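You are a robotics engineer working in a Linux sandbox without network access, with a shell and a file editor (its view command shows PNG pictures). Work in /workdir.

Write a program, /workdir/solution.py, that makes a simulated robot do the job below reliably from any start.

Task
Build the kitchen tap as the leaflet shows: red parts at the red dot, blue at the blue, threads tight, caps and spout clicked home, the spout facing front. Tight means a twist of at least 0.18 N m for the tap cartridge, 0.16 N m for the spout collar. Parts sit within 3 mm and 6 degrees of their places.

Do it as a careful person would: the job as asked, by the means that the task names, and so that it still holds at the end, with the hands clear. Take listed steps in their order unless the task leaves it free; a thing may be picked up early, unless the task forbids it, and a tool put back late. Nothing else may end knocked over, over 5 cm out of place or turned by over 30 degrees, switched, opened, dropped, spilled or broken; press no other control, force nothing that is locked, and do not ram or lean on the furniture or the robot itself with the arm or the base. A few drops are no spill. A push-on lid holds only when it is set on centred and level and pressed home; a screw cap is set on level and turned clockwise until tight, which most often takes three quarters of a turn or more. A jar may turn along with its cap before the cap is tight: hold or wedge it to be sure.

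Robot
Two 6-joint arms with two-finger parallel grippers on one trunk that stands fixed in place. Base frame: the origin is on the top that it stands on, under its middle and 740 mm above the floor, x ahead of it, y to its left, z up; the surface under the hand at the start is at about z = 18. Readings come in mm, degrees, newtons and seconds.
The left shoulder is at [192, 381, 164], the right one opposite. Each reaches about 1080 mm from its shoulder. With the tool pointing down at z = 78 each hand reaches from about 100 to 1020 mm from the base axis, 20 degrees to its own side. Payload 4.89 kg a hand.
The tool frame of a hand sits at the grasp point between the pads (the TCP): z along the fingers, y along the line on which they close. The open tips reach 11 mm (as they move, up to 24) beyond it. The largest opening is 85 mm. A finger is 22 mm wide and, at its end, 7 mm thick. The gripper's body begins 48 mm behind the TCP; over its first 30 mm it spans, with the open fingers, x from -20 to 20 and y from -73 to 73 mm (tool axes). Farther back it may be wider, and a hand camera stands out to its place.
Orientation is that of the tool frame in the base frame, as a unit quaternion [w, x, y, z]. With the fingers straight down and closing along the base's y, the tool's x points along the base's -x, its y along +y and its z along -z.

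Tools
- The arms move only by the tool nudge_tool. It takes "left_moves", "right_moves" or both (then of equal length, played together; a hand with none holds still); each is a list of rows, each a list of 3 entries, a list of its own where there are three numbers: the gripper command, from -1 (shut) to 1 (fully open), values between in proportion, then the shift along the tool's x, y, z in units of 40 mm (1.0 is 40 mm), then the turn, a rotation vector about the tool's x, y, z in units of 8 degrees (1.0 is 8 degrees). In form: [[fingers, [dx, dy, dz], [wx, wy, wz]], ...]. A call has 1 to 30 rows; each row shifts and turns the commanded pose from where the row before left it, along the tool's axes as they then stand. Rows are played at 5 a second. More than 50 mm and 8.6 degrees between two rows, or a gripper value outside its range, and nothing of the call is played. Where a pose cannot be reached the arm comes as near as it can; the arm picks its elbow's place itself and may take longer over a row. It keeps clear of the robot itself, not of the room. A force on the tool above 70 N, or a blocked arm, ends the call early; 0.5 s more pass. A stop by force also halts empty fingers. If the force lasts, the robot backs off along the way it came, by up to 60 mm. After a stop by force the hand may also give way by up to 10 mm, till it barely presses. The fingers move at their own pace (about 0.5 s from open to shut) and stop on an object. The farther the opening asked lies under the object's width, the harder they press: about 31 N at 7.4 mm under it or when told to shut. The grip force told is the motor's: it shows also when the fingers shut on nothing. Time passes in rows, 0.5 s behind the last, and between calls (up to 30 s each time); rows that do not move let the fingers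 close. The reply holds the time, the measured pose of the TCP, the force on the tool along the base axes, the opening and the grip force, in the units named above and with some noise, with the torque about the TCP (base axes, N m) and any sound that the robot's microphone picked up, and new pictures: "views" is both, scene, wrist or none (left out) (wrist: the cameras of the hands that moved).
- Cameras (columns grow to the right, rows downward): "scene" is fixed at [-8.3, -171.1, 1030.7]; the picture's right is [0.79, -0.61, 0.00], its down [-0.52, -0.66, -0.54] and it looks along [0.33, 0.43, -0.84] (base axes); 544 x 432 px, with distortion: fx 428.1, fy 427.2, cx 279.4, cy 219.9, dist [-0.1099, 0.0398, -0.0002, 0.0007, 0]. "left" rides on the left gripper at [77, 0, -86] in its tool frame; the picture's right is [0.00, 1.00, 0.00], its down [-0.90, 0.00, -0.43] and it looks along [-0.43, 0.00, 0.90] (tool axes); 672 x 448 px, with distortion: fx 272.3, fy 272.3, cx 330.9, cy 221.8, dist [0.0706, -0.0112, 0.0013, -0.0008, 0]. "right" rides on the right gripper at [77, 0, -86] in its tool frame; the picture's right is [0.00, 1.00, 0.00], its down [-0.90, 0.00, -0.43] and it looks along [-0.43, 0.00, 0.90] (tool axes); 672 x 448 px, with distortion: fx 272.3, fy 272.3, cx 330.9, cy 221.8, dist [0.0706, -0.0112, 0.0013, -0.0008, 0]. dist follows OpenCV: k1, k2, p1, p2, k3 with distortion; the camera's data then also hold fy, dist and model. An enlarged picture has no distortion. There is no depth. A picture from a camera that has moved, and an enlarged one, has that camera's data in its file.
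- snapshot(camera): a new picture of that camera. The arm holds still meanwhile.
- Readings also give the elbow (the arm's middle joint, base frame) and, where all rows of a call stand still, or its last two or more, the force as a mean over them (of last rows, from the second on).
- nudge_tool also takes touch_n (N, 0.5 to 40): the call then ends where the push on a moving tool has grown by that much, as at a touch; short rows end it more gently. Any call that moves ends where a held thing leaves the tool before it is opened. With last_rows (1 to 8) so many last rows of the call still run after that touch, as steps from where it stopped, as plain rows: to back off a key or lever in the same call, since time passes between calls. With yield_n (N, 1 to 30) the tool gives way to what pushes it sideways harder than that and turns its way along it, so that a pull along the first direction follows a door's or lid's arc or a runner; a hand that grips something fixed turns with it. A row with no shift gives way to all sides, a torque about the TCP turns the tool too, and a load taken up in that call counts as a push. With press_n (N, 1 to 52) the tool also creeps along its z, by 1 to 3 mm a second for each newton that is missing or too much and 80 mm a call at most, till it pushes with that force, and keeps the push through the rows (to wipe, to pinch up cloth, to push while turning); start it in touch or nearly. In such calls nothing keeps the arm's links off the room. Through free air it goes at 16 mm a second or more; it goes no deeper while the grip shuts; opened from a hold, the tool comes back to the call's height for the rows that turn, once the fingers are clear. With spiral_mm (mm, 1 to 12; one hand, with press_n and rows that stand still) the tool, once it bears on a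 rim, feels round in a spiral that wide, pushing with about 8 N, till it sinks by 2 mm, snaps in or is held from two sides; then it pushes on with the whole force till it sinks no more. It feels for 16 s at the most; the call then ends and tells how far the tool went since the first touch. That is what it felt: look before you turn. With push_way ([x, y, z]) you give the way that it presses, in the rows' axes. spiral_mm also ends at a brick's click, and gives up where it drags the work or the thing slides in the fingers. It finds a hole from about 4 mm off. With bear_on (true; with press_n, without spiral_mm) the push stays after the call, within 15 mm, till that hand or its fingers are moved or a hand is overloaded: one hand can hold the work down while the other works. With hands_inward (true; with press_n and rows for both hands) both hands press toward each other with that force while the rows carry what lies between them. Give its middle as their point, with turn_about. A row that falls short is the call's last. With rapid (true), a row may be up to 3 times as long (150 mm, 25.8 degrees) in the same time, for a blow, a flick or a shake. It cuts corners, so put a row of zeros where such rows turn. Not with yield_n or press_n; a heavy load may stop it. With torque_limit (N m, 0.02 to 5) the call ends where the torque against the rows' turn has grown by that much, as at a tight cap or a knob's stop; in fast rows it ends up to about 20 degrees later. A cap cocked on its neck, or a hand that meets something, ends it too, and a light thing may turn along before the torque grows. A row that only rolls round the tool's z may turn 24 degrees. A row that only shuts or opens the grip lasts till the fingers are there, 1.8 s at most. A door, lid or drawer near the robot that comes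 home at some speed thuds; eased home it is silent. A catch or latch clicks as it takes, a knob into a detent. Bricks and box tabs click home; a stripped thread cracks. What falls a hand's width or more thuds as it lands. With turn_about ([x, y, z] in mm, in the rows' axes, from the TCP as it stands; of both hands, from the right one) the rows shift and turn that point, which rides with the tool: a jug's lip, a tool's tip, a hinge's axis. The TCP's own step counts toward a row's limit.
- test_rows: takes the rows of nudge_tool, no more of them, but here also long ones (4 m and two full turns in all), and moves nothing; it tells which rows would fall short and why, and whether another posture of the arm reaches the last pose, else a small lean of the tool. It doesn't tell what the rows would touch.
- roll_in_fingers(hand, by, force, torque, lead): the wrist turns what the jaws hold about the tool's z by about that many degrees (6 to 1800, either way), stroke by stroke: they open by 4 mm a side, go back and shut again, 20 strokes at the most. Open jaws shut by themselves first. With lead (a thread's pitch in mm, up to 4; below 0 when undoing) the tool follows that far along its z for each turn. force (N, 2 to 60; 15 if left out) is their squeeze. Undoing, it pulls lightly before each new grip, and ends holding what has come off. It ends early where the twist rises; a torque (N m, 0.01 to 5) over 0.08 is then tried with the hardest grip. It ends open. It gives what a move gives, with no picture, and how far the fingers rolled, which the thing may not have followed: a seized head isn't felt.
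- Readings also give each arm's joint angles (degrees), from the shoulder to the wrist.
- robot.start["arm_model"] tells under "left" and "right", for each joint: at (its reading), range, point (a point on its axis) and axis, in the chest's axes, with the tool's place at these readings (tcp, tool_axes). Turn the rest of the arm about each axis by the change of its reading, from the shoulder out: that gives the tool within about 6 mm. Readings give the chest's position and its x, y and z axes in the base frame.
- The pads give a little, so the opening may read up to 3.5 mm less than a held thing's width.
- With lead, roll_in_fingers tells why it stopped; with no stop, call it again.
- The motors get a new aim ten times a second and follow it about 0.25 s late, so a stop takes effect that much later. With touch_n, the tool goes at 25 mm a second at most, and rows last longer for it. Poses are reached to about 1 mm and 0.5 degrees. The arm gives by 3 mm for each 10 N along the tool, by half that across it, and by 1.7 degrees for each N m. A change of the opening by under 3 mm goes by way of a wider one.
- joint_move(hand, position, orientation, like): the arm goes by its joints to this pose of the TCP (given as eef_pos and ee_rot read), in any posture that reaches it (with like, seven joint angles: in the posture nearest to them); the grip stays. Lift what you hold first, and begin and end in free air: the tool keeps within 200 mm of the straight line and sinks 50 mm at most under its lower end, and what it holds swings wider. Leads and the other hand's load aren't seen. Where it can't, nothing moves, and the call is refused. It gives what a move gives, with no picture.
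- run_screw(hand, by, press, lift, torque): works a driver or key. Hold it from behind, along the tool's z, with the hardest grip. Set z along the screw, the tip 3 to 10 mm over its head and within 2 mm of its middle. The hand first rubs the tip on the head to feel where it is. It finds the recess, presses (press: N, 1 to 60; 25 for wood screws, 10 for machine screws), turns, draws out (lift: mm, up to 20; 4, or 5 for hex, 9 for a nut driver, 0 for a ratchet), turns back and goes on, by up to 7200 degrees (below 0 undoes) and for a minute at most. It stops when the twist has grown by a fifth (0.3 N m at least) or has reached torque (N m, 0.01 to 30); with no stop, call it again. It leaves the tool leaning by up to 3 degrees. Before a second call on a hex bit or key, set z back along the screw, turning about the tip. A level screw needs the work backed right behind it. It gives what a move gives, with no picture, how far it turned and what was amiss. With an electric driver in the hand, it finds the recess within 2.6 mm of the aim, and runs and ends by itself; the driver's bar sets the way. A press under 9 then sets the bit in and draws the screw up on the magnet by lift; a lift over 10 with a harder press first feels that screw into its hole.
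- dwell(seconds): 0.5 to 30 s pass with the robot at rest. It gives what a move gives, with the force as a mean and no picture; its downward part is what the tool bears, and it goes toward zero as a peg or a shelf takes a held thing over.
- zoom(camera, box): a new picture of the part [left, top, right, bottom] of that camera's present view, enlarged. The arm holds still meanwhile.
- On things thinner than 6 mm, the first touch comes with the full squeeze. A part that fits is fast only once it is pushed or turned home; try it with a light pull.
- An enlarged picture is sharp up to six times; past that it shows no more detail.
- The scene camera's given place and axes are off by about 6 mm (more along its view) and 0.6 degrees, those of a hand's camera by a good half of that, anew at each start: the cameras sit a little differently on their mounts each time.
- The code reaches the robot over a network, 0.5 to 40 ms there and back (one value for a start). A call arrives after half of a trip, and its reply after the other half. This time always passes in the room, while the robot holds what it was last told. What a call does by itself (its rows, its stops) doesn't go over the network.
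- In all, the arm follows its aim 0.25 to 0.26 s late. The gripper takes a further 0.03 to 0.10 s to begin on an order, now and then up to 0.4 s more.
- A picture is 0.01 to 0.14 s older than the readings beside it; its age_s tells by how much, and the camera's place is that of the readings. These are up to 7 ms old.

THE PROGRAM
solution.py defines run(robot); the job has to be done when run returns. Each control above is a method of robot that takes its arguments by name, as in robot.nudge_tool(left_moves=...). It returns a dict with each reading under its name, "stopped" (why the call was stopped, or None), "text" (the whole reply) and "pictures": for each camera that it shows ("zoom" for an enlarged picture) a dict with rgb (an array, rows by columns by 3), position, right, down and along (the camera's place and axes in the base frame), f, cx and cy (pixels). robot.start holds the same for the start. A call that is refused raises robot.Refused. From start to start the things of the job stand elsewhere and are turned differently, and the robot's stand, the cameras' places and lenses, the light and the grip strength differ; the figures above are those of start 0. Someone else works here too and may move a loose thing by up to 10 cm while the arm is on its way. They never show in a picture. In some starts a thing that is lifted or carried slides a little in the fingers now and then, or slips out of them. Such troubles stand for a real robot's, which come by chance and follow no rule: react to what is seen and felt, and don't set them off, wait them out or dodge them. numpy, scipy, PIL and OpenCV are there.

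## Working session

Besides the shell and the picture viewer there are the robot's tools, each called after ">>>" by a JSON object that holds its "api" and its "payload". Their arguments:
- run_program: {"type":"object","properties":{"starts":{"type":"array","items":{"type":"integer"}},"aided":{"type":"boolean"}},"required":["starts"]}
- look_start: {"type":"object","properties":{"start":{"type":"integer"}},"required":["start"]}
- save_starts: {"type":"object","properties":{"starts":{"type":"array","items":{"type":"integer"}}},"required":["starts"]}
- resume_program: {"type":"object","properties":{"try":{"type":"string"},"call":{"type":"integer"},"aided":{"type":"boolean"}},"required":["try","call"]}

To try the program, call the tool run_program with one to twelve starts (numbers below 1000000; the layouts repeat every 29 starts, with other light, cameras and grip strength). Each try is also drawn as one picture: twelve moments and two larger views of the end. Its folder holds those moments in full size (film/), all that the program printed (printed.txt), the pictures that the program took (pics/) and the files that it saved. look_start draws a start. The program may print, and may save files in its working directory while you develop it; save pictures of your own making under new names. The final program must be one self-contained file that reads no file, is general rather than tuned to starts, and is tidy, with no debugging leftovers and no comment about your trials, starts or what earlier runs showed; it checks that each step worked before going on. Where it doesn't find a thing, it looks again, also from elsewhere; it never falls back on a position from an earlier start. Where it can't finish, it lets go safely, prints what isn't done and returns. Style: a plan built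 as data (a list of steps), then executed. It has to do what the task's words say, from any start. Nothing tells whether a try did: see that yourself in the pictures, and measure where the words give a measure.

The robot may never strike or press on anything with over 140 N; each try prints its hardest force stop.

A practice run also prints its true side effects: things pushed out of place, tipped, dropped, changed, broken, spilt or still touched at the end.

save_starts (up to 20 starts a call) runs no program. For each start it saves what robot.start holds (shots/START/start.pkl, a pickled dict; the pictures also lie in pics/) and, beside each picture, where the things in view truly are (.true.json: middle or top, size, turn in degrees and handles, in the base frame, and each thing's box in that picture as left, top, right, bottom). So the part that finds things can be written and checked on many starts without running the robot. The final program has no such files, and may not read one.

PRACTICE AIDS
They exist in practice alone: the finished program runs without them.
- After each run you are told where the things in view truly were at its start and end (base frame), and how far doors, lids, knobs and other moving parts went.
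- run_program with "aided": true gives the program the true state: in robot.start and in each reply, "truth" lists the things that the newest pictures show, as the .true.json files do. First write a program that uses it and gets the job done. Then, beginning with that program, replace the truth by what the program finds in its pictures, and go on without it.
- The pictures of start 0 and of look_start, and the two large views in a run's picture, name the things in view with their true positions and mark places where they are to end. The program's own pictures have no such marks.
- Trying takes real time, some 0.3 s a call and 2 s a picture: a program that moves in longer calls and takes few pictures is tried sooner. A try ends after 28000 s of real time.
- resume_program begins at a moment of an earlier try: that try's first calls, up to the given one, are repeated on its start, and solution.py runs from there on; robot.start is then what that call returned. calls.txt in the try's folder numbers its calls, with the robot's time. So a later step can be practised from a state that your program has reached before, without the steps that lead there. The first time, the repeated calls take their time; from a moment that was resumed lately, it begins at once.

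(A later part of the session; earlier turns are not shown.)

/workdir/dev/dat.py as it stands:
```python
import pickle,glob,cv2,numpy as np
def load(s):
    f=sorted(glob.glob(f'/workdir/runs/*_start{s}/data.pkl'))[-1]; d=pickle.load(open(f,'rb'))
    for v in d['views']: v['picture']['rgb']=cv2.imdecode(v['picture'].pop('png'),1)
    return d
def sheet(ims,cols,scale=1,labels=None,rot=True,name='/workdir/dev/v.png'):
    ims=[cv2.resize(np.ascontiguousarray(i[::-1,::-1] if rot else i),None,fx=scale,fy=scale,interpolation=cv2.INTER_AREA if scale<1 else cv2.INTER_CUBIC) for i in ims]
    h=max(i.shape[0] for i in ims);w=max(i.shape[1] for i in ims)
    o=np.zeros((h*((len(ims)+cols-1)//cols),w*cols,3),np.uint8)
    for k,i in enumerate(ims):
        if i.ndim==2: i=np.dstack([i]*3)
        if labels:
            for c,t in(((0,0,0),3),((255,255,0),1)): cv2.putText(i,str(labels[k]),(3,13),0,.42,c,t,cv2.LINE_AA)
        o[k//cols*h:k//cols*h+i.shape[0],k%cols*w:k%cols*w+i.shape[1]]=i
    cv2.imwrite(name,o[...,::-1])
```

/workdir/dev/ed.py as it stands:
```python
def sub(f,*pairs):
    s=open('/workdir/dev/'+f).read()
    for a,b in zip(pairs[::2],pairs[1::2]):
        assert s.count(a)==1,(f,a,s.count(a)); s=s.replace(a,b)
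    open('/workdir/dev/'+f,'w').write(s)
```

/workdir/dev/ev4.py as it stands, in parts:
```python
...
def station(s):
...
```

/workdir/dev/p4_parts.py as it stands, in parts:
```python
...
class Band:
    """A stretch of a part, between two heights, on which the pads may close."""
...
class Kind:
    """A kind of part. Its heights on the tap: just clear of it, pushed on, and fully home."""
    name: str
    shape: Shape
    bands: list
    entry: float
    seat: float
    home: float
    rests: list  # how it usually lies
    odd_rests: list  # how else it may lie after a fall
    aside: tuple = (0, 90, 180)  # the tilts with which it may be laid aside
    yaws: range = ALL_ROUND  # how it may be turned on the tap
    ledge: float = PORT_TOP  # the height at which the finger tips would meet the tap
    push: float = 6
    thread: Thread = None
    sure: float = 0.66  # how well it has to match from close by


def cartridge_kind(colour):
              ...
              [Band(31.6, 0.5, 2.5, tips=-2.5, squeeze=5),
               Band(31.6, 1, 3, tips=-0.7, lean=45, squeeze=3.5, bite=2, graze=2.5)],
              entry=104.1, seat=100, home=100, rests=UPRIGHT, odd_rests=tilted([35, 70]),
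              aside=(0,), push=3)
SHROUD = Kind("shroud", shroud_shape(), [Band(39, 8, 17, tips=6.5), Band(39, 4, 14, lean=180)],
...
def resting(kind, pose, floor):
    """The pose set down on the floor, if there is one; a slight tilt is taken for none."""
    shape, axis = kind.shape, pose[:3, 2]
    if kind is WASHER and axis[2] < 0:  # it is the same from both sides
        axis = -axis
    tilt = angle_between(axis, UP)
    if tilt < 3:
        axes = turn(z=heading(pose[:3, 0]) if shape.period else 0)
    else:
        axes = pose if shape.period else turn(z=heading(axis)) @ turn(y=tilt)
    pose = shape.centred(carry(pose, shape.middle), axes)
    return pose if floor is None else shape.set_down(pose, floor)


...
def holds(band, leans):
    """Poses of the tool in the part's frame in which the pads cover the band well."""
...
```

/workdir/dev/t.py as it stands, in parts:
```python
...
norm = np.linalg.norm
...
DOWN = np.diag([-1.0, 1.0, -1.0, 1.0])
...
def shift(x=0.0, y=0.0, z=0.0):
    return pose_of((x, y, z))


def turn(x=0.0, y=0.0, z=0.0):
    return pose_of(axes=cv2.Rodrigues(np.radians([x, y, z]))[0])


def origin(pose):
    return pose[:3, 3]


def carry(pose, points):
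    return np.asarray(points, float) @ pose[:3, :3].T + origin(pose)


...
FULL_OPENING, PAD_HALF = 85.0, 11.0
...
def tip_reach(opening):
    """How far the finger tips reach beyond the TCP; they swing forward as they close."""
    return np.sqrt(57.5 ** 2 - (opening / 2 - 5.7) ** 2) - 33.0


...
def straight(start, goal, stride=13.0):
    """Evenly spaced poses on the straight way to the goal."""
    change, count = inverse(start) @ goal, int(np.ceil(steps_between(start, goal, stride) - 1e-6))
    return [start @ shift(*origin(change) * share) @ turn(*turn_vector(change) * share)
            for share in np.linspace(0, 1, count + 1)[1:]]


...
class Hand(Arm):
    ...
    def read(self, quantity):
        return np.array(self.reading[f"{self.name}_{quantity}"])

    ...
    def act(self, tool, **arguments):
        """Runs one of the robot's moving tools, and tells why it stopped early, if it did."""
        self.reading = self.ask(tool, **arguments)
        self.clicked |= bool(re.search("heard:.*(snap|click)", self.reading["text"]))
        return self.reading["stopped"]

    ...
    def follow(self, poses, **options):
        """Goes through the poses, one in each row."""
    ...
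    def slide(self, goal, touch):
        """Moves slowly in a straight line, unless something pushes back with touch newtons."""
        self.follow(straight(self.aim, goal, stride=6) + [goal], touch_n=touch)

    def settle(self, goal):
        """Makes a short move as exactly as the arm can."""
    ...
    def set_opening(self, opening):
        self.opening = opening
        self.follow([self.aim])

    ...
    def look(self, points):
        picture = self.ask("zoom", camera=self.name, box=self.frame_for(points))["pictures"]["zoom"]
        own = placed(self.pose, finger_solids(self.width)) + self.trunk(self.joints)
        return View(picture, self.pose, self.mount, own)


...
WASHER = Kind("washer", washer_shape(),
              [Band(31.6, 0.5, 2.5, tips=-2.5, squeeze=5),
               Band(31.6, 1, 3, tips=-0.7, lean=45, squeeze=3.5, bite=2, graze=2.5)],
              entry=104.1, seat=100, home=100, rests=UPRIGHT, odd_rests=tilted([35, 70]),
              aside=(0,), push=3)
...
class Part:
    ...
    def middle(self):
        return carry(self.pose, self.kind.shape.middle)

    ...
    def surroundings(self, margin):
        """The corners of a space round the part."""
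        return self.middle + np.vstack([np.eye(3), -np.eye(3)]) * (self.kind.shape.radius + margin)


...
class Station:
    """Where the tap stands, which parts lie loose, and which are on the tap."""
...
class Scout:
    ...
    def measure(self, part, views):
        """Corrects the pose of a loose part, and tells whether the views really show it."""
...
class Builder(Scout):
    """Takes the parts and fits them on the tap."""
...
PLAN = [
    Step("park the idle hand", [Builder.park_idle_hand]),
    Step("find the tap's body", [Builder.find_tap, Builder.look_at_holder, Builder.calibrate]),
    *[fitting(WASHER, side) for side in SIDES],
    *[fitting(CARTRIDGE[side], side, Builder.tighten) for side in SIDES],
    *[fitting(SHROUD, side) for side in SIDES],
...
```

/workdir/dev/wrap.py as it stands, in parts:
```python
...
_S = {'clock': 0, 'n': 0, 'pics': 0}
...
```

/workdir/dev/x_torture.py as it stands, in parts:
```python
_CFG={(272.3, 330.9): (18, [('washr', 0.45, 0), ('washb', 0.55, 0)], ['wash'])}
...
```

```bash
cd /workdir/dev; cat torture.py; cat wrap.py; cat mk.sh; cat ev4.py
```

```text
"""usage: torture.py '{start: (kinds to drop, steps to keep or None)}' -> builds solution.py"""
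import sys,pickle,os
cfg=eval(sys.argv[1]); key={}
for s,c in cfg.items():
    p=pickle.load(open(f'/workdir/shots/{s}/start.pkl','rb'))['pictures']['left']; key[round(p['f'],1),round(p['cx'],1)]=(s,*c)
open('/workdir/dev/x_torture.py','w').write(f'_CFG={key!r}\n'+'''
_run2, _go = run, Builder.go_before
def _go2(self, tool, stand):
    name = self.held and self.held.target.port and (self.held.kind.name.split()[-1][:4] + self.held.target.port[0])
    hit = [d for d in _S['drops'] if name and d[0] == name]
    way = hit and self.way_to(stand, onward=[tool])
    if not way: return _go(self, tool, stand)
    _S['drops'].remove(hit[0]); _, share, tip = hit[0]; h = self.hand
    h.follow(way[:max(1, int(share * len(way)))])
    for t in (tip, -tip):
        w = t and self.way_to(h.aim @ turn(y=t), least_room=6)
        if w: h.follow(w); break
    note('DROP', name, self.carried().middle, tilt_of(self.carried().pose))
    h.set_opening(min(85, h.width + 25))
    raise Trouble('dropped on purpose')
Builder.go_before = _go2
_carry_out = carry_out
def carry_out(builder, step):
    if not _carry_out(builder, step):
        print('FAILED', step.title); builder.give_up()
        if step.arguments and step.arguments[0] in CARTRIDGE.values(): return False
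    return True
def run(robot):
    global ATTEMPTS, carry_out
    p = robot.start['pictures']['left']; s, _S['drops'], keep = _CFG[round(p['f'], 1), round(p['cx'], 1)]
    ATTEMPTS = 4
    if keep:
        inner = carry_out
        carry_out = lambda b, st: inner(b, st) if not st.arguments or (st.title.startswith('fit') and st.arguments[0].name.split()[-1][:4] in keep) else True
    _run2(robot)
''')
os.system('sh /workdir/dev/mk.sh x_torture.py')


# ---- development wrapper ----
import pickle as _pk, time as _tm, traceback as _tb
_run = run
_S = {'clock': 0, 'n': 0, 'pics': 0}
def _f(w):
    if isinstance(w, np.ndarray): return str(np.round(w, 2).tolist()).replace(' ', '')
    if isinstance(w, (float, np.floating)): return '%.2f' % w
    return str(w)
def note(*words):
    with open('log.txt', 'a') as f: f.write('%d %.0f p%d ' % (_S['n'], _S['clock'], _S['pics'] - 1) + ' '.join(map(_f, words)) + '\n')
_ask, _look = Hand.ask, Hand.look
def _ask2(self, tool, **a):
    _S['n'] += 1
    try: r = _ask(self, tool, **a)
    except Trouble as e: note('REFUSED', tool, e); raise
    _S['clock'] = r.get('clock', _S['clock']); h = self.name
    extra = [l for l in r['text'].split('\n') if not l.startswith(('left', 'right', 'chest', 'clock', 'stops so far'))]
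    with open('trace.txt', 'a') as f:
        f.write('%d %.1f %s %s ' % (_S['n'], _S['clock'], tool, {k: (len(v) if 'moves' in k else v) for k, v in a.items() if k not in ('like', 'orientation', 'hand', 'position', 'push_way', 'camera', 'box')}) + ' '.join(str(r.get(h + '_' + k, '')).replace(' ', '') for k in ('eef_pos', 'ft_force', 'wrist_torque', 'width', 'grip_force', 'joint angles')) + ' ' + (str(extra)[:400] if tool != 'zoom' else '') + '\n')
    if tool == 'test_rows' and 'short' in r['text']: note('short', r['text'][:200].replace('\n', ' '))
    if 'heard' in r['text']: note([l for l in extra if 'heard' in l])
    if tool == 'zoom': _S['last'] = r
    return r
def _look2(self, points):
    v = _look(self, points); r = _S.pop('last'); p = dict(r['pictures']['zoom']); p['png'] = cv2.imencode('.png', p.pop('rgb'))[1]
    with open('views.pkl', 'ab') as f: _pk.dump(dict(picture=p, tool=v.tool, mount=self.mount, w=self.width, joints=self.joints, truth=r.get('truth'), n=_S['n']), f)
    _S['pics'] += 1
    return v
Hand.ask, Hand.look = _ask2, _look2
_fit = fit
def fit(views, shape, pose, spread, blockers, *a, **k):
    m = _fit(views, shape, pose, spread, blockers, *a, **k)
    name = [q.name for q in SEARCH_ORDER + [SPOUT] if q.shape is shape]
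    if name and k.get('rounds') != 12:
        with open('fits.pkl', 'ab') as f: _pk.dump(dict(pic=_S['pics'] - 1, nviews=len(views), kind=name[0], prior=pose, spread=spread, score=m.score, pose=m.pose), f)
    return m
def run(robot):
    t0 = _tm.process_time()
    try: _run(robot)
    finally: print('clock', _S['clock'], 'calls', _S['n'], 'pics', _S['pics'], 'cpu', round(_tm.process_time() - t0))
cd /workdir/dev; cat p1_base.py p2_vision.py p3_arm.py p4_*.py p5_*.py > t.py; cat t.py wrap.py $1 > ../solution.py
from ev import *
L=pickle.load(open('layouts.pkl','rb'))
def station(s):
    l=L[s]; off=round([t for t in l if t['name']=='tap spout'][0]['centre'][1]+11,-1); st=Station(shift(348,240+off))
    for t in l:
        k=t['name'].split()[-1]; col='red' if t['centre'][1]>240+off else 'blue'
        kind=dict(cartridge=CARTRIDGE[col],shroud=SHROUD,handle=HANDLE,cap=CAP[col],collar=COLLAR).get(k)
        if not kind: continue
        R=turn(z=t['yaw'])@turn(y=t['tilt'])
        if t['tilt']>2:
            c=[p for (ss,n),v in SV.items() if ss==s for sc,p in v[:1] if k[:4] in n and norm(carry(p,kind.shape.middle)-t['centre'])<6]
            if k=='cartridge' and c: R=pose_of(axes=c[0])
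            elif k!='cartridge':
                peg=min((carry(st.tap,(*p,30)) for p in SMALL_PEGS),key=lambda p:norm(p-t['centre'])); a=heading(t['centre']-peg); R=turn(z=a)@turn(y=t['tilt'])@turn(z=t['yaw']-a)
        st.loose.append(Part(kind,shift(*t['centre'])@R@shift(*-kind.shape.middle)))
    for p in WASHER_PEGS: st.loose.append(Part(WASHER,st.tap@shift(*p,35)))
    st.loose.append(Part(SPOUT,st.tap@shift(*SPOUT_HOLDER)@turn(z=-40)@turn(y=2.3)))
    return st
SV={**pickle.load(open('sv1.pkl','rb')),**pickle.load(open('sv7.pkl','rb'))}
if __name__=='__main__':
  for s in (list(map(int,sys.argv[1:])) or range(29)):
    st=station(s); o=''; T=time.time()
    for nm in('washer','cartridge','shroud','handle','cap','collar','spout'):
        ps=sorted([p for p in st.loose if p.kind.name.endswith(nm)],key=lambda p:-p.middle[1])
        for p,port in zip(ps,('red','blue') if nm not in('collar','spout') else ('middle',)):
            k=p.kind; seats=[st.on_port(port,k.seat)@turn(z=y) for y in k.yaws]; t0=time.time(); ARM.aim=np.eye(4); B=Builder.__new__(Builder); B.hand=ARM; B.station=st; B.barred=[]; pl=B.planner(p); tg=st.target(k,port)
            try:
                g=B.plan_taking(p,tg); o+=' ASIDE'*(g.target is not tg); ln=180-tilt_of(inverse(p.pose)@g.tool)
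                if ln>25 or g.band is not k.bands[0]: o+=f" {nm[:4]}(r{norm((p.middle-ARM.base)[:2]):.0f} c{g.cost:.0f} w{g.band.width} {time.time()-t0:.0f}s b{ln:.0f} t{180-tilt_of(g.tool):.0f} p{g.opening-g.band.width:.0f} g{ARM.gap(g.tool,hand_balls(g.opening),pl.obstacles):.1f})"
            except Trouble as e: o+=f' {nm}:NONE{p.middle.round()}'
            st.loose.remove(p); p.pose=st.on_port(port,k.home)@turn(z=k.yaws[0]); st.built[k,port]=p
    print(s,round(time.time()-T),o,flush=True)
```

```bash
cd /workdir; ls; ls runs 2>/dev/null | tail -5
```

```text
dev
pics
runs
shots
solution.py
start0
019_start6
020_start12
020_start18
020_start4
020_start9
```

```bash
cd /workdir/runs; grep -n -E "grasp|closed|TROUBLE|DROP|measure|study" 020_start12/log.txt | cut -c1-170 | head -70
```

```text
17:37 65 p12 measure washer 0.91 [233.1,434.91,37.65] 3.89 35.00
18:37 65 p12 grasp 38.19 31.60 44.60 13.89 10.00 True
19:41 81 p13 measure washer 0.90 [233.1,434.93,36.44] 0.21 35.00
20:41 81 p13 grasp 39.09 31.60 44.60 15.00 15.00 True
21:48 94 p13 closed 30.80 31.60 [-0.02,-0.53,-0.36] [0.5,-0.8,0.0] 10.1
22:51 98 p13 DROP washr [288.24,409.78,125.09] 9.94
24:52 99 p13 TROUBLE dropped on purpose
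42:77 146 p22 study washer 0.91 0.89 [282.66,421.88,27.59] 179.82
43:77 146 p22 measure washer 0.91 [282.61,421.9,27.46] 179.38 26.00
44:77 146 p22 grasp 56.63 31.60 44.60 5.00 5.00 True
45:80 164 p23 measure washer 0.88 [282.69,421.82,27.61] 0.22 26.00
46:80 164 p23 grasp 52.65 31.60 44.60 5.00 5.00 True
47:87 178 p23 closed 29.60 31.60 [0.13,-0.38,2.04] [-1.9,-2.1,8.1] 2.8
50:91 183 p24 TROUBLE it is not to be seen between the fingers
68:116 231 p33 study washer 0.92 0.90 [282.95,422.02,27.31] 179.64
69:116 231 p33 measure washer 0.92 [282.94,422.02,27.3] 179.78 26.00
70:116 231 p33 grasp 56.63 31.60 44.60 5.00 5.00 True
71:119 246 p34 measure washer 0.90 [283.02,422.01,27.44] 0.32 26.00
72:119 246 p34 grasp 52.65 31.60 44.60 5.00 5.00 True
73:126 259 p34 closed 29.30 31.60 [-0.12,-0.28,2.22] [-0.9,-1.2,7.6] 1.4
74:126 259 p34 TROUBLE the fingers did not close on it
76:128 262 p34 TROUBLE stopped in row 3 (left hand): the held thing left the tool; the commanded pose is now the measured one
80:140 283 p37 study washer 0.97 0.95 [233.04,45.14,36.85] 179.95
81:140 283 p37 measure washer 0.97 [233.03,45.1,36.82] 179.90 35.00
82:140 283 p37 grasp 26.78 31.60 44.60 0.00 0.00 True
83:143 315 p38 measure washer 0.95 [232.98,45.08,36.8] 0.36 35.00
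84:143 315 p38 grasp 22.84 31.60 44.60 0.00 0.00 True
85:150 342 p38 closed 31.70 31.60 [-0.35,0.19,-0.01] [0.2,0.8,-0.4] 11.5
86:153 345 p38 DROP washb [325.03,129.71,129.5] 0.11
87:154 346 p38 TROUBLE dropped on purpose
105:179 396 p47 study washer 0.93 0.93 [253.8,109.71,27.4] 179.35
106:179 396 p47 measure washer 0.94 [253.79,109.71,27.39] 179.58 26.00
107:179 396 p47 grasp 51.00 31.60 44.60 0.00 0.00 True
108:182 412 p48 measure washer 0.91 [253.8,109.66,27.54] 0.69 26.00
109:182 412 p48 grasp 47.00 31.60 44.60 0.00 0.00 True
110:189 427 p48 closed 32.00 31.60 [0.01,-0.17,0.49] [-0.4,1.1,0.9] 9.2
```

```bash
cd /workdir/runs; grep -n -E "grasp|closed|TROUBLE|DROP|measure|study" 020_start18/log.txt | cut -c1-170 | head -24; cat ../dev/ev.py
```

```text
17:37 71 p12 measure washer 0.92 [233.14,384.73,37.69] 3.80 35.00
18:37 71 p12 grasp 42.61 31.60 44.60 18.39 20.00 True
19:40 81 p13 measure washer 0.92 [233.12,384.9,37.11] 2.32 35.00
20:40 81 p13 grasp 52.62 31.60 44.60 30.00 30.00 True
21:43 87 p14 measure washer 0.93 [233.05,384.72,37.8] 4.38 35.00
22:43 87 p14 grasp 44.76 31.60 44.60 20.45 20.00 True
23:46 96 p15 measure washer 0.93 [233.05,384.78,38.36] 6.56 35.00
24:46 96 p15 grasp 37.56 31.60 44.60 16.34 15.00 True
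25:53 110 p15 closed 26.90 31.60 [0.47,-1.14,1.79] [4.6,0.0,0.8] 2.2
26:53 110 p15 TROUBLE the fingers did not close on it
44:78 161 p24 study washer 0.90 0.86 [230.9,382.85,37.08] 164.05
45:78 161 p24 measure washer 0.90 [230.91,382.85,37.12] 164.05 None
46:78 161 p24 grasp 75.03 31.60 44.60 44.05 60.00 True
47:81 173 p25 measure washer 0.86 [230.91,382.81,37.12] 16.05 None
48:81 173 p25 grasp 72.85 31.60 44.60 43.95 60.00 True
49:88 183 p25 closed 32.00 31.60 [0.2,-0.16,-0.02] [-0.6,0.7,0.5] 22.6
50:91 187 p25 DROP washr [284.26,365.43,151.49] 8.23
51:92 188 p25 TROUBLE dropped on purpose
69:117 239 p34 study washer 0.90 0.89 [270.18,344.86,27.87] 179.87
70:117 239 p34 measure washer 0.90 [270.13,344.85,27.77] 179.42 26.00
71:117 239 p34 grasp 56.92 31.60 44.60 5.00 5.00 True
72:120 254 p35 measure washer 0.89 [270.11,344.69,27.83] 0.49 26.00
73:120 254 p35 grasp 53.08 31.60 44.60 5.00 5.00 True
74:127 267 p35 closed 28.10 31.60 [0.29,-0.19,2.76] [-1.5,-0.5,6.7] 1.0
import sys; sys.path.insert(0,'/workdir/dev')
from t import *
from dat import *
import time,pickle
np.set_printoptions(precision=2,suppress=True,linewidth=200)
def fingers(w):
    h,tip=w/2,tip_reach(w)
    return [b for s in(-1,1) for b in(box((-11,11),(s*h,s*(h+7)),(tip-10,tip)),box((-11,11),(s*h,s*(h+14)),(tip-38,tip-7)),box((-20,20),(s*(h-2),s*(h+36)),(-70,tip-36)))]
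ARM=Arm('left',pickle.load(open('/workdir/shots/0/start.pkl','rb')))
def mkview(v,mount=None): return View(v['picture'],v['tool'],v['mount'] if mount is None else mount,placed(v['tool'],finger_solids(min(85,v['w'])))+ARM.trunk(v['joints']))
def calibrate(d):
    V=[v for v in d['views'] if v['tag'] in('find','cal')]
    m0=V[0]['mount']; tap0=spot_tap(mkview(V[0])); mount,tap=m0,tap0; S=[]; sc=[]
    for v in V:
        view=mkview(v,mount)
        for shape,place in LANDMARKS:
            m=fit([view],shape,tap@shift(*place),(3,3,5,0,0,0),placed(tap,DECK+SIDE_PORTS+MIDDLE_PORT[:1]),axes=along(view.eye,carry(tap,place))[:3,:3]); sc.append(m.score)
            if m.score>.7: S.append((view,place,view.project(origin(m.pose))))
        mount,tap,miss=solve_mount(S,m0,tap0)
    return mount,tap,miss,np.array(sc),m0
def draw(view,rgb,shape,pose,bl=None,crop=True,size=300):
    sk=view.sketch(shape,pose,bl,detail=20); px=view.project(carry(pose,sk.edges)); c=view.project(carry(pose,shape.middle)); r=1.25*shape.radius*view.focal/((carry(pose,shape.middle)-view.eye)@view.camera[:3,2])
    k=size/(2*r); M=np.array([[k,0,size/2-k*c[0]],[0,k,size/2-k*c[1]]]); im=cv2.warpAffine(rgb,M,(size,size),flags=cv2.INTER_CUBIC)
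    for p in px*k+M[:,2]: cv2.circle(im,tuple((p*16).astype(int)),12,(0,255,255),-1,cv2.LINE_AA,4)
    return im
if __name__=='__main__':
    C={}
    for s in [1,2,3,5,6,7,8,10,11,13,20,23,26,28]:
        d=load(s); t0=time.time(); mount,tap,miss,sc,m0=calibrate(d); e=inverse(m0)@mount; C[s]=mount,tap
        print(s,origin(tap),round(heading(tap[:3,0]),2),origin(e),turn_vector(e),miss.max().round(2),len(miss),sc[2::3],round(time.time()-t0,1))
    pickle.dump(C,open('/workdir/dev/calib.pkl','wb'))
```

```bash
cd /workdir/dev; grep -n -E "^(7[5-9]|8[0-8]) " ../runs/020_start12/trace.txt | cut -c1-200; sed -n 74,82p ../runs/020_start12/calls.txt | cut -c1-150; grep calibrated ../runs/020_start12/log.txt; python3 - <<'E'
import pickle,numpy as np
f=open('/workdir/runs/020_start12/views.pkl','rb')
for i in range(23): v=pickle.load(f)
print(repr(v['mount'].round(6).tolist()))
E
```

```text
75:75 142.1 test_rows {'left_moves': 18}       ['every row is in reach']
76:76 146.4 nudge_tool {'left_moves': 18} [288.6,380.9,115.6] [-0.3,0.9,0.0] [0.01,-0.03,-0.03] 85.3 0.1 [-3.3,-29.7,0.0,148.0,116.1,109.7,97.1] []
77:77 146.4 zoom {}       
78:78 146.4 test_rows {'left_moves': 22}       ['every row is in reach']
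79:79 163.7 nudge_tool {'left_moves': 21} [292.7,421.3,129.0] [-0.5,0.1,-0.4] [0.01,0.01,-0.01] 45.1 0.0 [-31.9,-36.9,0.0,145.8,104.7,92.9,-31.6] []
80:80 163.7 zoom {}       
81:81 163.7 test_rows {'left_moves': 1}       ['every row is in reach']
82:82 171.5 joint_move {} [291.0,422.3,118.9] [-0.8,-0.1,-0.6] [0.01,-0.01,-0.01] 45.1 0.1 [-32.3,-36.5,0.0,147.2,106.6,92.9,-32.0] []
83:83 172.5 dwell {'seconds': 0.5} [291.1,422.3,119.2] [0.0,0.5,-0.1] [-0.01,-0.02,-0.03] 45.1 0.0 [-32.3,-36.5,0.0,147.2,106.6,92.9,-32.0] []
84:84 175.8 nudge_tool {'left_moves': 12, 'touch_n': 8} [284.8,422.1,55.1] [0.2,-0.5,0.8] [-0.01,0.01,0.01] 45.1 0.0 [-33.2,-29.8,0.0,155.6,121.8,93.0,-32.9] []
85:85 176.6 joint_move {} [284.8,421.9,49.4] [-0.5,-0.5,-1.3] [-0.01,0.0,0.01] 45.1 0.1 [-33.2,-28.7,0.0,156.3,123.5,93.0,-32.9] []
86:86 177.6 dwell {'seconds': 0.5} [284.8,421.9,49.5] [0.5,0.5,-0.8] [-0.01,-0.02,0.01] 45.1 0.1 [-33.2,-28.8,0.0,156.3,123.5,93.0,-32.9] []
87:87 178.5 nudge_tool {'left_moves': 1} [285.1,422.2,51.8] [-1.9,-2.1,8.1] [-0.08,0.04,0.0] 29.6 2.8 [-33.3,-29.0,0.0,155.9,122.6,92.8,-33.1] []
88:88 179.9 nudge_tool {'left_moves': 4, 'touch_n': 20} [285.0,421.8,68.3] [1.2,-0.6,0.0] [0.0,0.0,0.0] 28.5 0.0 [-33.3,-32.1,0.0,154.0,117.7,92.8,-33.0] []
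74 142.1 s zoom
75 142.3 s test_rows
76 146.4 s nudge_tool
77 146.4 s zoom
78 159.0 s test_rows
79 163.7 s nudge_tool
80 163.7 s zoom
81 170.7 s test_rows
82 171.5 s joint_move
26 36 p7 calibrated 18 0.09 0.29 [347.97,239.88,0.45] -0.05
[[0.002327, -0.901708, -0.432339, 80.325966], [0.999988, 0.000232, 0.004898, -3.266491], [-0.004316, -0.432345, 0.901698, -85.193326], [0.0, 0.0, 0.0, 1.0]]
```

```bash
cd /workdir/dev; cat > x_flat.py <<'E'
def run(robot):
    b = Builder(robot, {step.arguments for step in PLAN if step.arguments}); h = b.hand
    h.mount = np.array([[0.002327, -0.901708, -0.432339, 80.325966], [0.999988, 0.000232, 0.004898, -3.266491], [-0.004316, -0.432345, 0.901698, -85.193326], [0.0, 0.0, 0.0, 1.0]])
    b.station = Station(shift(347.97, 239.88, 0.45))
    part = Part(WASHER, shift(282.7, 421.8, 26)); b.station.loose.append(part)
    for lean, over, tips, sq in [(5,3,-.7,3.5),(5,3,-2.2,3.5),(5,1,-.7,3.5),(15,1,-.7,3.5),(15,1,-2.2,3.5),(15,-.5,-1.2,3.5),(15,-2,-1.2,3.5),(15,3,-2.2,3.5),(30,0,-1.2,3.5),(30,-1.5,-1.2,3.5),(45,0,-1.2,3.5),(5,11,-3.5,3.5)]:
        try:
            def mk(): return shift(*origin(part.pose)) @ shift(over, 0, tips) @ turn(y=lean) @ DOWN @ shift(PAD_HALF) @ shift(z=-tip_reach(31.6))
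            h.opening = 44.6
            h.follow(straight(h.aim, mk() @ shift(z=-50)) + [mk() @ shift(z=-50)] * 2)
            b.measure(part, [h.look(part.surroundings(15))]); part.pose = shift(*part.middle[:2], 26); tool = mk()
            h.slide(tool @ shift(z=-6), touch=8); h.settle(tool)
            f0, o0 = h.read('ft_force'), origin(h.pose) - origin(tool)
            h.set_opening(31.6 - sq)
            r = (h.width, h.read('grip_force'), h.read('ft_force'), (origin(h.pose) - origin(tool)).round(1))
            h.slide(shift(z=10) @ h.aim, touch=20); h.act('dwell', seconds=1)
            print(lean, over, tips, sq, part.middle.round(1), '| before', f0, o0.round(1), '| closed', *r, '| lifted', h.width, h.read('grip_force'))
            h.follow([shift(z=3) @ tool] * 2)
        except Trouble as e: print(lean, over, tips, 'T', str(e)[:80])
        h.aim = h.pose
        with suppress(Trouble): h.set_opening(44.6)
        h.follow(straight(h.aim, shift(z=30) @ h.aim))
E
sh mk.sh x_flat.py
```

```text
(no output)
```

>>> {"api": "resume_program", "payload": {"try": "020_start12", "call": 79}}

```text
start 12: the program crashed; ended at 164 s after 0 calls; force stops 0; side effects: none; picture: runs/021_start12/film.png
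truly, at the start (base frame, mm): fibre washer middle [233.0, 435.0, 37.0], turned -90.0 degrees; valve shroud middle [428.0, 338.0, 39.0], turned -86.0 degrees; cross handle middle [418.0, 420.0, 34.0], turned 18.0 degrees; fibre washer middle [233.0, 45.0, 37.0], turned -90.0 degrees; valve shroud middle [250.0, 315.0, 39.0], turned 1.0 degrees; cross handle middle [236.0, 219.0, 34.0], turned -67.0 degrees; tap cartridge middle [391.0, 513.0, 38.0], turned 44.0 degrees; index cap middle [341.0, 398.0, 34.0], turned -85.0 degrees; tap cartridge middle [135.0, 83.0, 38.0], turned -142.0 degrees; index cap middle [231.0, 140.0, 34.0], turned -105.0 degrees; spout collar middle [452.0, 214.0, 35.0], turned 91.0 degrees; tap spout middle [506.0, -11.0, 119.0], turned 50.0 degrees; leg tube middle [383.0, -95.0, 58.0], turned -90.0 degrees; leg tube middle [308.0, -95.0, 58.0], turned -90.0 degrees; leg tube middle [458.0, -95.0, 58.0], turned -90.0 degrees; tap leaflet middle [612.0, 305.0, 133.0], turned -93.0 degrees
truly, at the end (base frame, mm): fibre washer middle [283.0, 422.0, 28.0], turned -161.0 degrees; valve shroud middle [428.0, 338.0, 39.0], turned -86.0 degrees; cross handle middle [418.0, 420.0, 34.0], turned 18.0 degrees; fibre washer middle [233.0, 45.0, 37.0], turned -90.0 degrees; valve shroud middle [250.0, 315.0, 39.0], turned 1.0 degrees; cross handle middle [236.0, 219.0, 34.0], turned -67.0 degrees; tap cartridge middle [391.0, 513.0, 38.0], turned 44.0 degrees; index cap middle [341.0, 398.0, 34.0], turned -85.0 degrees; tap cartridge middle [135.0, 83.0, 38.0], turned -142.0 degrees; index cap middle [231.0, 140.0, 34.0], turned -105.0 degrees; spout collar middle [452.0, 214.0, 35.0], turned 91.0 degrees; tap spout middle [506.0, -11.0,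 119.0], turned 50.0 degrees; tap leaflet middle [612.0, 305.0, 133.0], turned -93.0 degrees; orange t-shirt middle [171.0, 755.0, 19.0], its own corners (two of the hem, then the upper outer ends) [[242.0, 801.0, 2.0], [261.0, 790.0, 2.0], [208.0, 705.0, 1.0], [234.0, 707.0, 2.0]], the middle of its top edge [75.0, 744.0, 21.0], 23% lying open
Traceback (most recent call last):
  File "solution.py", line 1922, in run
    b = Builder(robot, {step.arguments for step in PLAN if step.arguments}); h = b.hand
  File "solution.py", line 1544, in __init__
    super().__init__(robot, wanted)
    ~~~~~~~~~~~~~~~~^^^^^^^^^^^^^^^
  File "solution.py", line 1320, in __init__
    self.hand, self.idle_hand = Hand("left", robot), Hand("right", robot)
                                ~~~~^^^^^^^^^^^^^^^
  File "solution.py", line 853, in __init__
    self.lens = robot.start["pictures"][name]
                ~~~~~~~~~~~~~~~~~~~~~~~^^^^^^
KeyError: 'left'
```

```bash
cd /workdir/dev; python3 - <<'E'
from ed import sub
sub('x_flat.py',"def run(robot):\n","def run(robot):\n    s0 = _pk.load(open('/workdir/shots/12/start.pkl', 'rb')); robot.start = {**s0, **robot.start, 'pictures': s0['pictures'], 'arm_model': s0['arm_model']}\n")
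import glob,json,collections
C=collections.defaultdict(list)
for f in glob.glob('/workdir/shots/*/pics/*.true.json'):
    d=json.load(open(f)); d=d if isinstance(d,list) else d.get('things',d)
    for t in d:
        C[t['name']].append((int(f.split('/')[3]),[round(x) for x in t.get('centre',t.get('middle',t.get('top',[0])))],t.get('size')))
for k,v in C.items():
    print(k,len(v), '' if k.split()[-1] in 'washer shroud handle cartridge cap collar spout tube leaflet'.split() else sorted({str(x) for x in v})[:4])
E
sh mk.sh x_flat.py
```

```text
fibre washer 234 
valve shroud 240 
cross handle 240 
tap cartridge 219 
index cap 234 
spout collar 120 
tap spout 120 
orange t-shirt 39 ['(0, [171, 755, 19], None)', '(10, [171, 955, 19], None)', '(11, [170, 755, 19], None)', '(15, [171, 955, 19], None)']
leg tube 378 
leg socket 51 ['(1, [383, 25, 24], [56.0, 56.0, 36.0])', '(13, [458, 25, 24], [56.0, 56.0, 36.0])', '(15, [383, 25, 24], [56.0, 56.0, 36.0])', '(17, [458, 25, 24], [56.0, 56.0, 36.0])']
tap leaflet 33 
leg leaflet 3 
battery pack 6 ['(19, [864, -15, 318], [52.0, 75.0, 40.0])', '(27, [864, -15, 318], [52.0, 75.0, 40.0])']
battery charger plug 3 ['(29, [798, 410, 195], [36.0, 40.0, 43.0])']
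```

>>> {"api": "resume_program", "payload": {"try": "020_start12", "call": 79}}

```text
start 12: the program ran to its end; ended at 311 s after 128 calls; force stops 0; side effects: none; picture: runs/022_start12/film.png
truly, at the start (base frame, mm): fibre washer middle [233.0, 435.0, 37.0], turned -90.0 degrees; valve shroud middle [428.0, 338.0, 39.0], turned -86.0 degrees; cross handle middle [418.0, 420.0, 34.0], turned 18.0 degrees; fibre washer middle [233.0, 45.0, 37.0], turned -90.0 degrees; valve shroud middle [250.0, 315.0, 39.0], turned 1.0 degrees; cross handle middle [236.0, 219.0, 34.0], turned -67.0 degrees; tap cartridge middle [391.0, 513.0, 38.0], turned 44.0 degrees; index cap middle [341.0, 398.0, 34.0], turned -85.0 degrees; tap cartridge middle [135.0, 83.0, 38.0], turned -142.0 degrees; index cap middle [231.0, 140.0, 34.0], turned -105.0 degrees; spout collar middle [452.0, 214.0, 35.0], turned 91.0 degrees; tap spout middle [506.0, -11.0, 119.0], turned 50.0 degrees; leg tube middle [383.0, -95.0, 58.0], turned -90.0 degrees; leg tube middle [308.0, -95.0, 58.0], turned -90.0 degrees; leg tube middle [458.0, -95.0, 58.0], turned -90.0 degrees; tap leaflet middle [612.0, 305.0, 133.0], turned -93.0 degrees
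truly, at the end (base frame, mm): fibre washer middle [274.0, 419.0, 28.0], turned -162.0 degrees; valve shroud middle [428.0, 338.0, 39.0], turned -86.0 degrees; cross handle middle [418.0, 420.0, 34.0], turned 18.0 degrees; fibre washer middle [233.0, 45.0, 37.0], turned -90.0 degrees; valve shroud middle [250.0, 315.0, 39.0], turned 1.0 degrees; cross handle middle [236.0, 219.0, 34.0], turned -67.0 degrees; tap cartridge middle [391.0, 513.0, 38.0], turned 44.0 degrees; index cap middle [341.0, 398.0, 34.0], turned -85.0 degrees; tap cartridge middle [135.0, 83.0, 38.0], turned -142.0 degrees; index cap middle [231.0, 140.0, 34.0], turned -105.0 degrees; spout collar middle [452.0, 214.0, 35.0], turned 91.0 degrees; tap spout middle [506.0, -11.0, 119.0], turned 50.0 degrees; tap leaflet middle [612.0, 305.0, 133.0], turned -93.0 degrees; orange t-shirt middle [171.0, 755.0, 19.0], its own corners (two of the hem, then the upper outer ends) [[242.0, 801.0, 2.0], [261.0, 790.0, 2.0], [208.0, 705.0, 1.0], [234.0, 707.0, 2.0]], the middle of its top edge [75.0, 744.0, 21.0], 23% lying open
5 3 -0.7 3.5 [282.5 422.1  27.5] | before [ 0.3 -0.7  0.4] [-0.3  0.1  0.1] | closed 32.2 9.4 [-1.1 -1.1  3.6] [-0.2  0.1  0.3] | lifted 32.2 9.9
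5 3 -2.2 3.5 [283.1 422.7  27.5] | before [0.2 0.4 0.2] [-0.1  0.2  0.5] | closed 32.2 9.4 [-2.6 -2.   7. ] [0.5 0.4 2.1] | lifted 32.2 9.1
5 1 -0.7 3.5 [283.5 423.1  27.5] | before [ 0.1 -0.8 -0.2] [ 0.1 -0.4  0. ] | closed 32.0 9.0 [-0.4 -0.4  3.1] [ 0.2 -0.4  0.6] | lifted 32.0 8.9
15 1 -0.7 3.5 [284.  423.1  27.5] | before [ 0.  -0.4 -0.1] [-0.1 -0.3  0.1] | closed 32.2 9.1 [ 0.  -0.6  3.6] [ 0.2 -0.5  1. ] | lifted 32.2 9.2
15 1 -2.2 3.5 [283.  422.2  27.5] | before [ 0.5 -0.5  3.1] [0.3 0.2 0.4] | closed 31.9 8.8 [0.  1.3 5.2] [ 0.6 -0.   2. ] | lifted 31.9 9.3
15 -0.5 -1.2 3.5 [282.2 421.9  27.5] | before [0.3 0.2 0.7] [ 0.4 -0.1 -0. ] | closed 32.1 9.7 [ 1.4 -1.5  2.8] [0.2 0.2 1. ] | lifted 32.1 10.0
15 -2 -1.2 3.5 [281.1 421.4  27.5] | before [-0.3 -1.2 -0.3] [0.5 0.1 0.2] | closed 30.6 2.9 [-0.5 -0.6  2.8] [0.8 0.1 1.1] | lifted 30.6 3.4
15 3 -2.2 3.5 [281.9 421.3  27.5] | before [0.2 0.1 0.1] [-0.5 -0.1  0.6] | closed 32.1 7.9 [-1.9  0.3  6.4] [-0.2 -0.1  2.1] | lifted 32.1 7.6
30 0 -1.2 3.5 [282.  420.7  27.5] | before [ 0.  -0.8 -0.3] [ 0.7 -0.2  0.1] | closed 31.9 9.2 [-0.5  1.9  3.8] [0.5 0.  1.2] | lifted 31.9 9.2
30 -1.5 -1.2 3.5 [280.1 420.2  27.5] | before [ 0.6 -1.3 -0.2] [ 0.2 -0.1 -0.1] | closed 32.0 9.0 [ 0.8 -1.5  3.3] [0.5 0.1 1.3] | lifted 32.0 9.8
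45 0 -1.2 T stopped in row 3 (left hand): the held thing left the tool; the commanded pose i
5 11 -3.5 T stopped in row 3 (left hand): the held thing left the tool; the commanded pose i
```

```bash
cd /workdir/dev
python3 - <<'E'
from ed import sub
sub('p4_parts.py',
"""               Band(31.6, 1, 3, tips=-0.7, lean=45, squeeze=3.5, bite=2, graze=2.5)],""",
"""               Band(31.6, 0.5, 0.5, tips=-0.7, lean=30, squeeze=3.5, bite=1, graze=2.5)],""",
"""              aside=(0,), push=3)""","""              aside=(0,), push=3, least_tilt=10)""",
"""    sure: float = 0.66  # how well it has to match from close by
""","""    sure: float = 0.66  # how well it has to match from close by
    least_tilt: float = 3  # a smaller tilt cannot be told from none
""",
"    if tilt < 3:\n","    if tilt < kind.least_tilt:\n")
sub('torture.py',
"""p=pickle.load(open(f'/workdir/shots/{s}/start.pkl','rb'))['pictures']['left']; key[round(p['f'],1),round(p['cx'],1)]=(s,*c)""",
"""p=pickle.load(open(f'/workdir/shots/{s}/start.pkl','rb')); key[(*p['left_eef_pos'],*p['right_eef_pos'],*(float(x) for x in p['pictures']['scene']['rgb'].mean((0,1))))]=(s,*c)""",
"""p = robot.start['pictures']['left']; s, _S['drops'], keep = _CFG[round(p['f'], 1), round(p['cx'], 1)]""",
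"""p = robot.start; me = np.r_[p['left_eef_pos'], p['right_eef_pos'], p['pictures']['scene']['rgb'].mean((0, 1))]; s, _S['drops'], keep = _CFG[min(_CFG, key=lambda k: norm(me - k))]; print('torture', s, _S['drops'])""")
E
sh mk.sh; OMP_NUM_THREADS=1 python3 - <<'E'
from ev import *
b=WASHER.bands[1]
for lean in (0,5,10,15,20,30):
    o=[]
    for h in holds(b,[lean]):
        c=carry(h.tool,[(-11,0,tip_reach(31.6)),(11,0,tip_reach(31.6))]); o.append((round(c[0,0],1),round(h.cost,1)))
    print(lean,o)
for s in (0,4,9,12,18):
    p=pickle.load(open(f'/workdir/shots/{s}/start.pkl','rb')); print(p['left_eef_pos'],p['right_eef_pos'],p['pictures']['scene']['rgb'].mean((0,1)))
E
(OMP_NUM_THREADS=1 python3 ev4.py $(seq 0 14) > e1.txt 2>&1 &  OMP_NUM_THREADS=1 python3 ev4.py $(seq 15 28) > e2.txt 2>&1; wait); cat e1.txt e2.txt
```

```text
0 [(np.float64(11.0), np.float64(12.8)), (np.float64(9.0), np.float64(13.8)), (np.float64(7.0), np.float64(14.8)), (np.float64(5.0), np.float64(15.8)), (np.float64(3.0), np.float64(16.8)), (np.float64(1.0), np.float64(17.8))]
5 [(np.float64(5.0), np.float64(21.2)), (np.float64(3.0), np.float64(18.5)), (np.float64(1.0), np.float64(17.9))]
10 [(np.float64(3.0), np.float64(24.3)), (np.float64(1.0), np.float64(18.0))]
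15 [(np.float64(1.0), np.float64(20.1))]
20 [(np.float64(1.0), np.float64(22.5))]
30 []
[305.1, 777.7, 317.4] [383.8, 61.2, 404.8] [155.1  139.2  121.09]
[208.2, 912.9, 339.0] [473.3, 38.0, 394.3] [134.92 120.94 104.41]
[486.1, 546.8, 391.9] [383.7, 61.4, 391.5] [134.46 123.85 108.45]
[403.3, 480.2, 341.6] [381.9, 69.7, 377.8] [130.65 114.67  97.3 ]
[515.7, 590.5, 323.5] [386.1, 42.8, 314.9] [155.63 136.86 117.99]
Still running in the background as job /tmp/bash_jobs.1000/b8eb31184b74 (pid 5845).
```

```bash
cd /workdir/dev; cat e1.txt e2.txt | cut -c1-330; top -bn1 | head -12
```

```text
0 37  cart(r166 c27 w8 4s b15 t15 p13 g7.7)
1 44  cart(r231 c79 w23 1s b100 t9 p13 g4.8)
2 48  cart(r366 c101 w8 1s b80 t21 p13 g1.5) hand(r198 c28 w33 0s b10 t10 p13 g4.9)
3 58  cart(r175 c26 w8 5s b10 t10 p13 g6.8)
4 64  cart(r224 c22 w8 8s b5 t5 p13 g10.2) cart(r175 c26 w8 4s b10 t10 p13 g6.6)
5 56  cart(r226 c23 w8 10s b5 t5 p13 g9.4)
6 52  cart(r136 c35 w8 5s b30 t30 p13 g10.1)
7 47  hand(r382 c18 w33 2s b0 t0 p13 g5.1)
8 60  cart(r148 c30 w8 5s b20 t20 p13 g11.3) hand(r209 c27 w33 1s b10 t10 p13 g3.8)
9 50  cart(r213 c23 w8 7s b5 t5 p13 g7.6)
10 65  cart(r387 c71 w23 1s b100 t0 p13 g7.0) cart(r230 c22 w8 10s b5 t5 p13 g10.5) hand(r445 c23 w33 1s b10 t8 p13 g6.3)
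11 43  cart(r253 c75 w23 1s b90 t10 p13 g5.2) cart(r220 c23 w8 7s b5 t5 p13 g6.9) hand(r489 c18 w33 1s b0 t0 p13 g5.1)
12 43 
15 40 
16 51  cart(r223 c23 w8 8s b5 t5 p13 g13.0) cart(r364 c23 w8 3s b5 t5 p13 g7.7)
17 48  hand(r380 c20 w33 1s b0 t0 p13 g5.1) hand(r168 c38 w58 0s b30 t30 p13 g6.4)
18 47  wash(r177 c50 w31.6 2s b30 t30 p13 g4.8) cap(r176 c50 w20.5 2s b30 t30 p13 g3.8)
19 53  cart(r327 c71 w23 1s b100 t0 p13 g7.0)
20 41  cart(r597 c61 w8 2s b70 t30 p13 g4.6) hand(r458 c21 w33 1s b0 t0 p13 g5.1)
21 48 
22 45  wash(r174 c64 w31.6 1s b40 t40 p13 g3.8) cart(r414 c70 w23 1s b90 t10 p13 g5.1) hand(r389 c19 w33 2s b0 t0 p13 g5.1)
23 52  cart(r280 c73 w23 1s b100 t2 p13 g6.3)
24 51  cap(r197 c34 w20.5 2s b30 t12 p13 g6.0)
25 52 
26 59  cart(r180 c26 w8 5s b10 t10 p13 g5.8) ASIDE cart(r539 c54 w30 8s b80 t9 p13 g4.3)
27 46  cart(r200 c24 w8 6s b10 t10 p13 g9.3) hand(r443 c18 w33 3s b0 t0 p13 g5.1)
top - 20:04:49 up  6:37,  0 users,  load average: 2.00, 1.83, 1.10
Tasks: 84 total, 3 running, 81 sleep, 0 d-sleep, 0 stopped, 0 zombie
%Cpu(s):100.0 us,  0.0 sy,  0.0 ni,  0.0 id,  0.0 wa,  0.0 hi,  0.0 si,  0.0 st 
MiB Mem :   3984.8 total,   3566.1 free,    408.7 used,    235.0 buff/cache     
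MiB Swap:      0.0 total,      0.0 free,      0.0 used.   3576.1 avail Mem 

  PID USER      PR  NI    VIRT    RES    SHR S  %CPU  %MEM     TIME+ COMMAND
 5854 agent     20   0  418492 102196  51968 R  97.9   2.5  11:05.46 python3.13
 5857 agent     20   0  424848 109436  52116 R  97.9   2.7  11:07.05 python3.13
  440 root      20   0   41700  25556   5012 S   4.9   0.6   2:17.08 python3.13
    1 root      10 -10   66296  13480  10044 S   0.0   0.3   1:10.14 process_a+
    2 root      20   0       0      0      0 S   0.0   0.0   0:00.00 kthreadd
```

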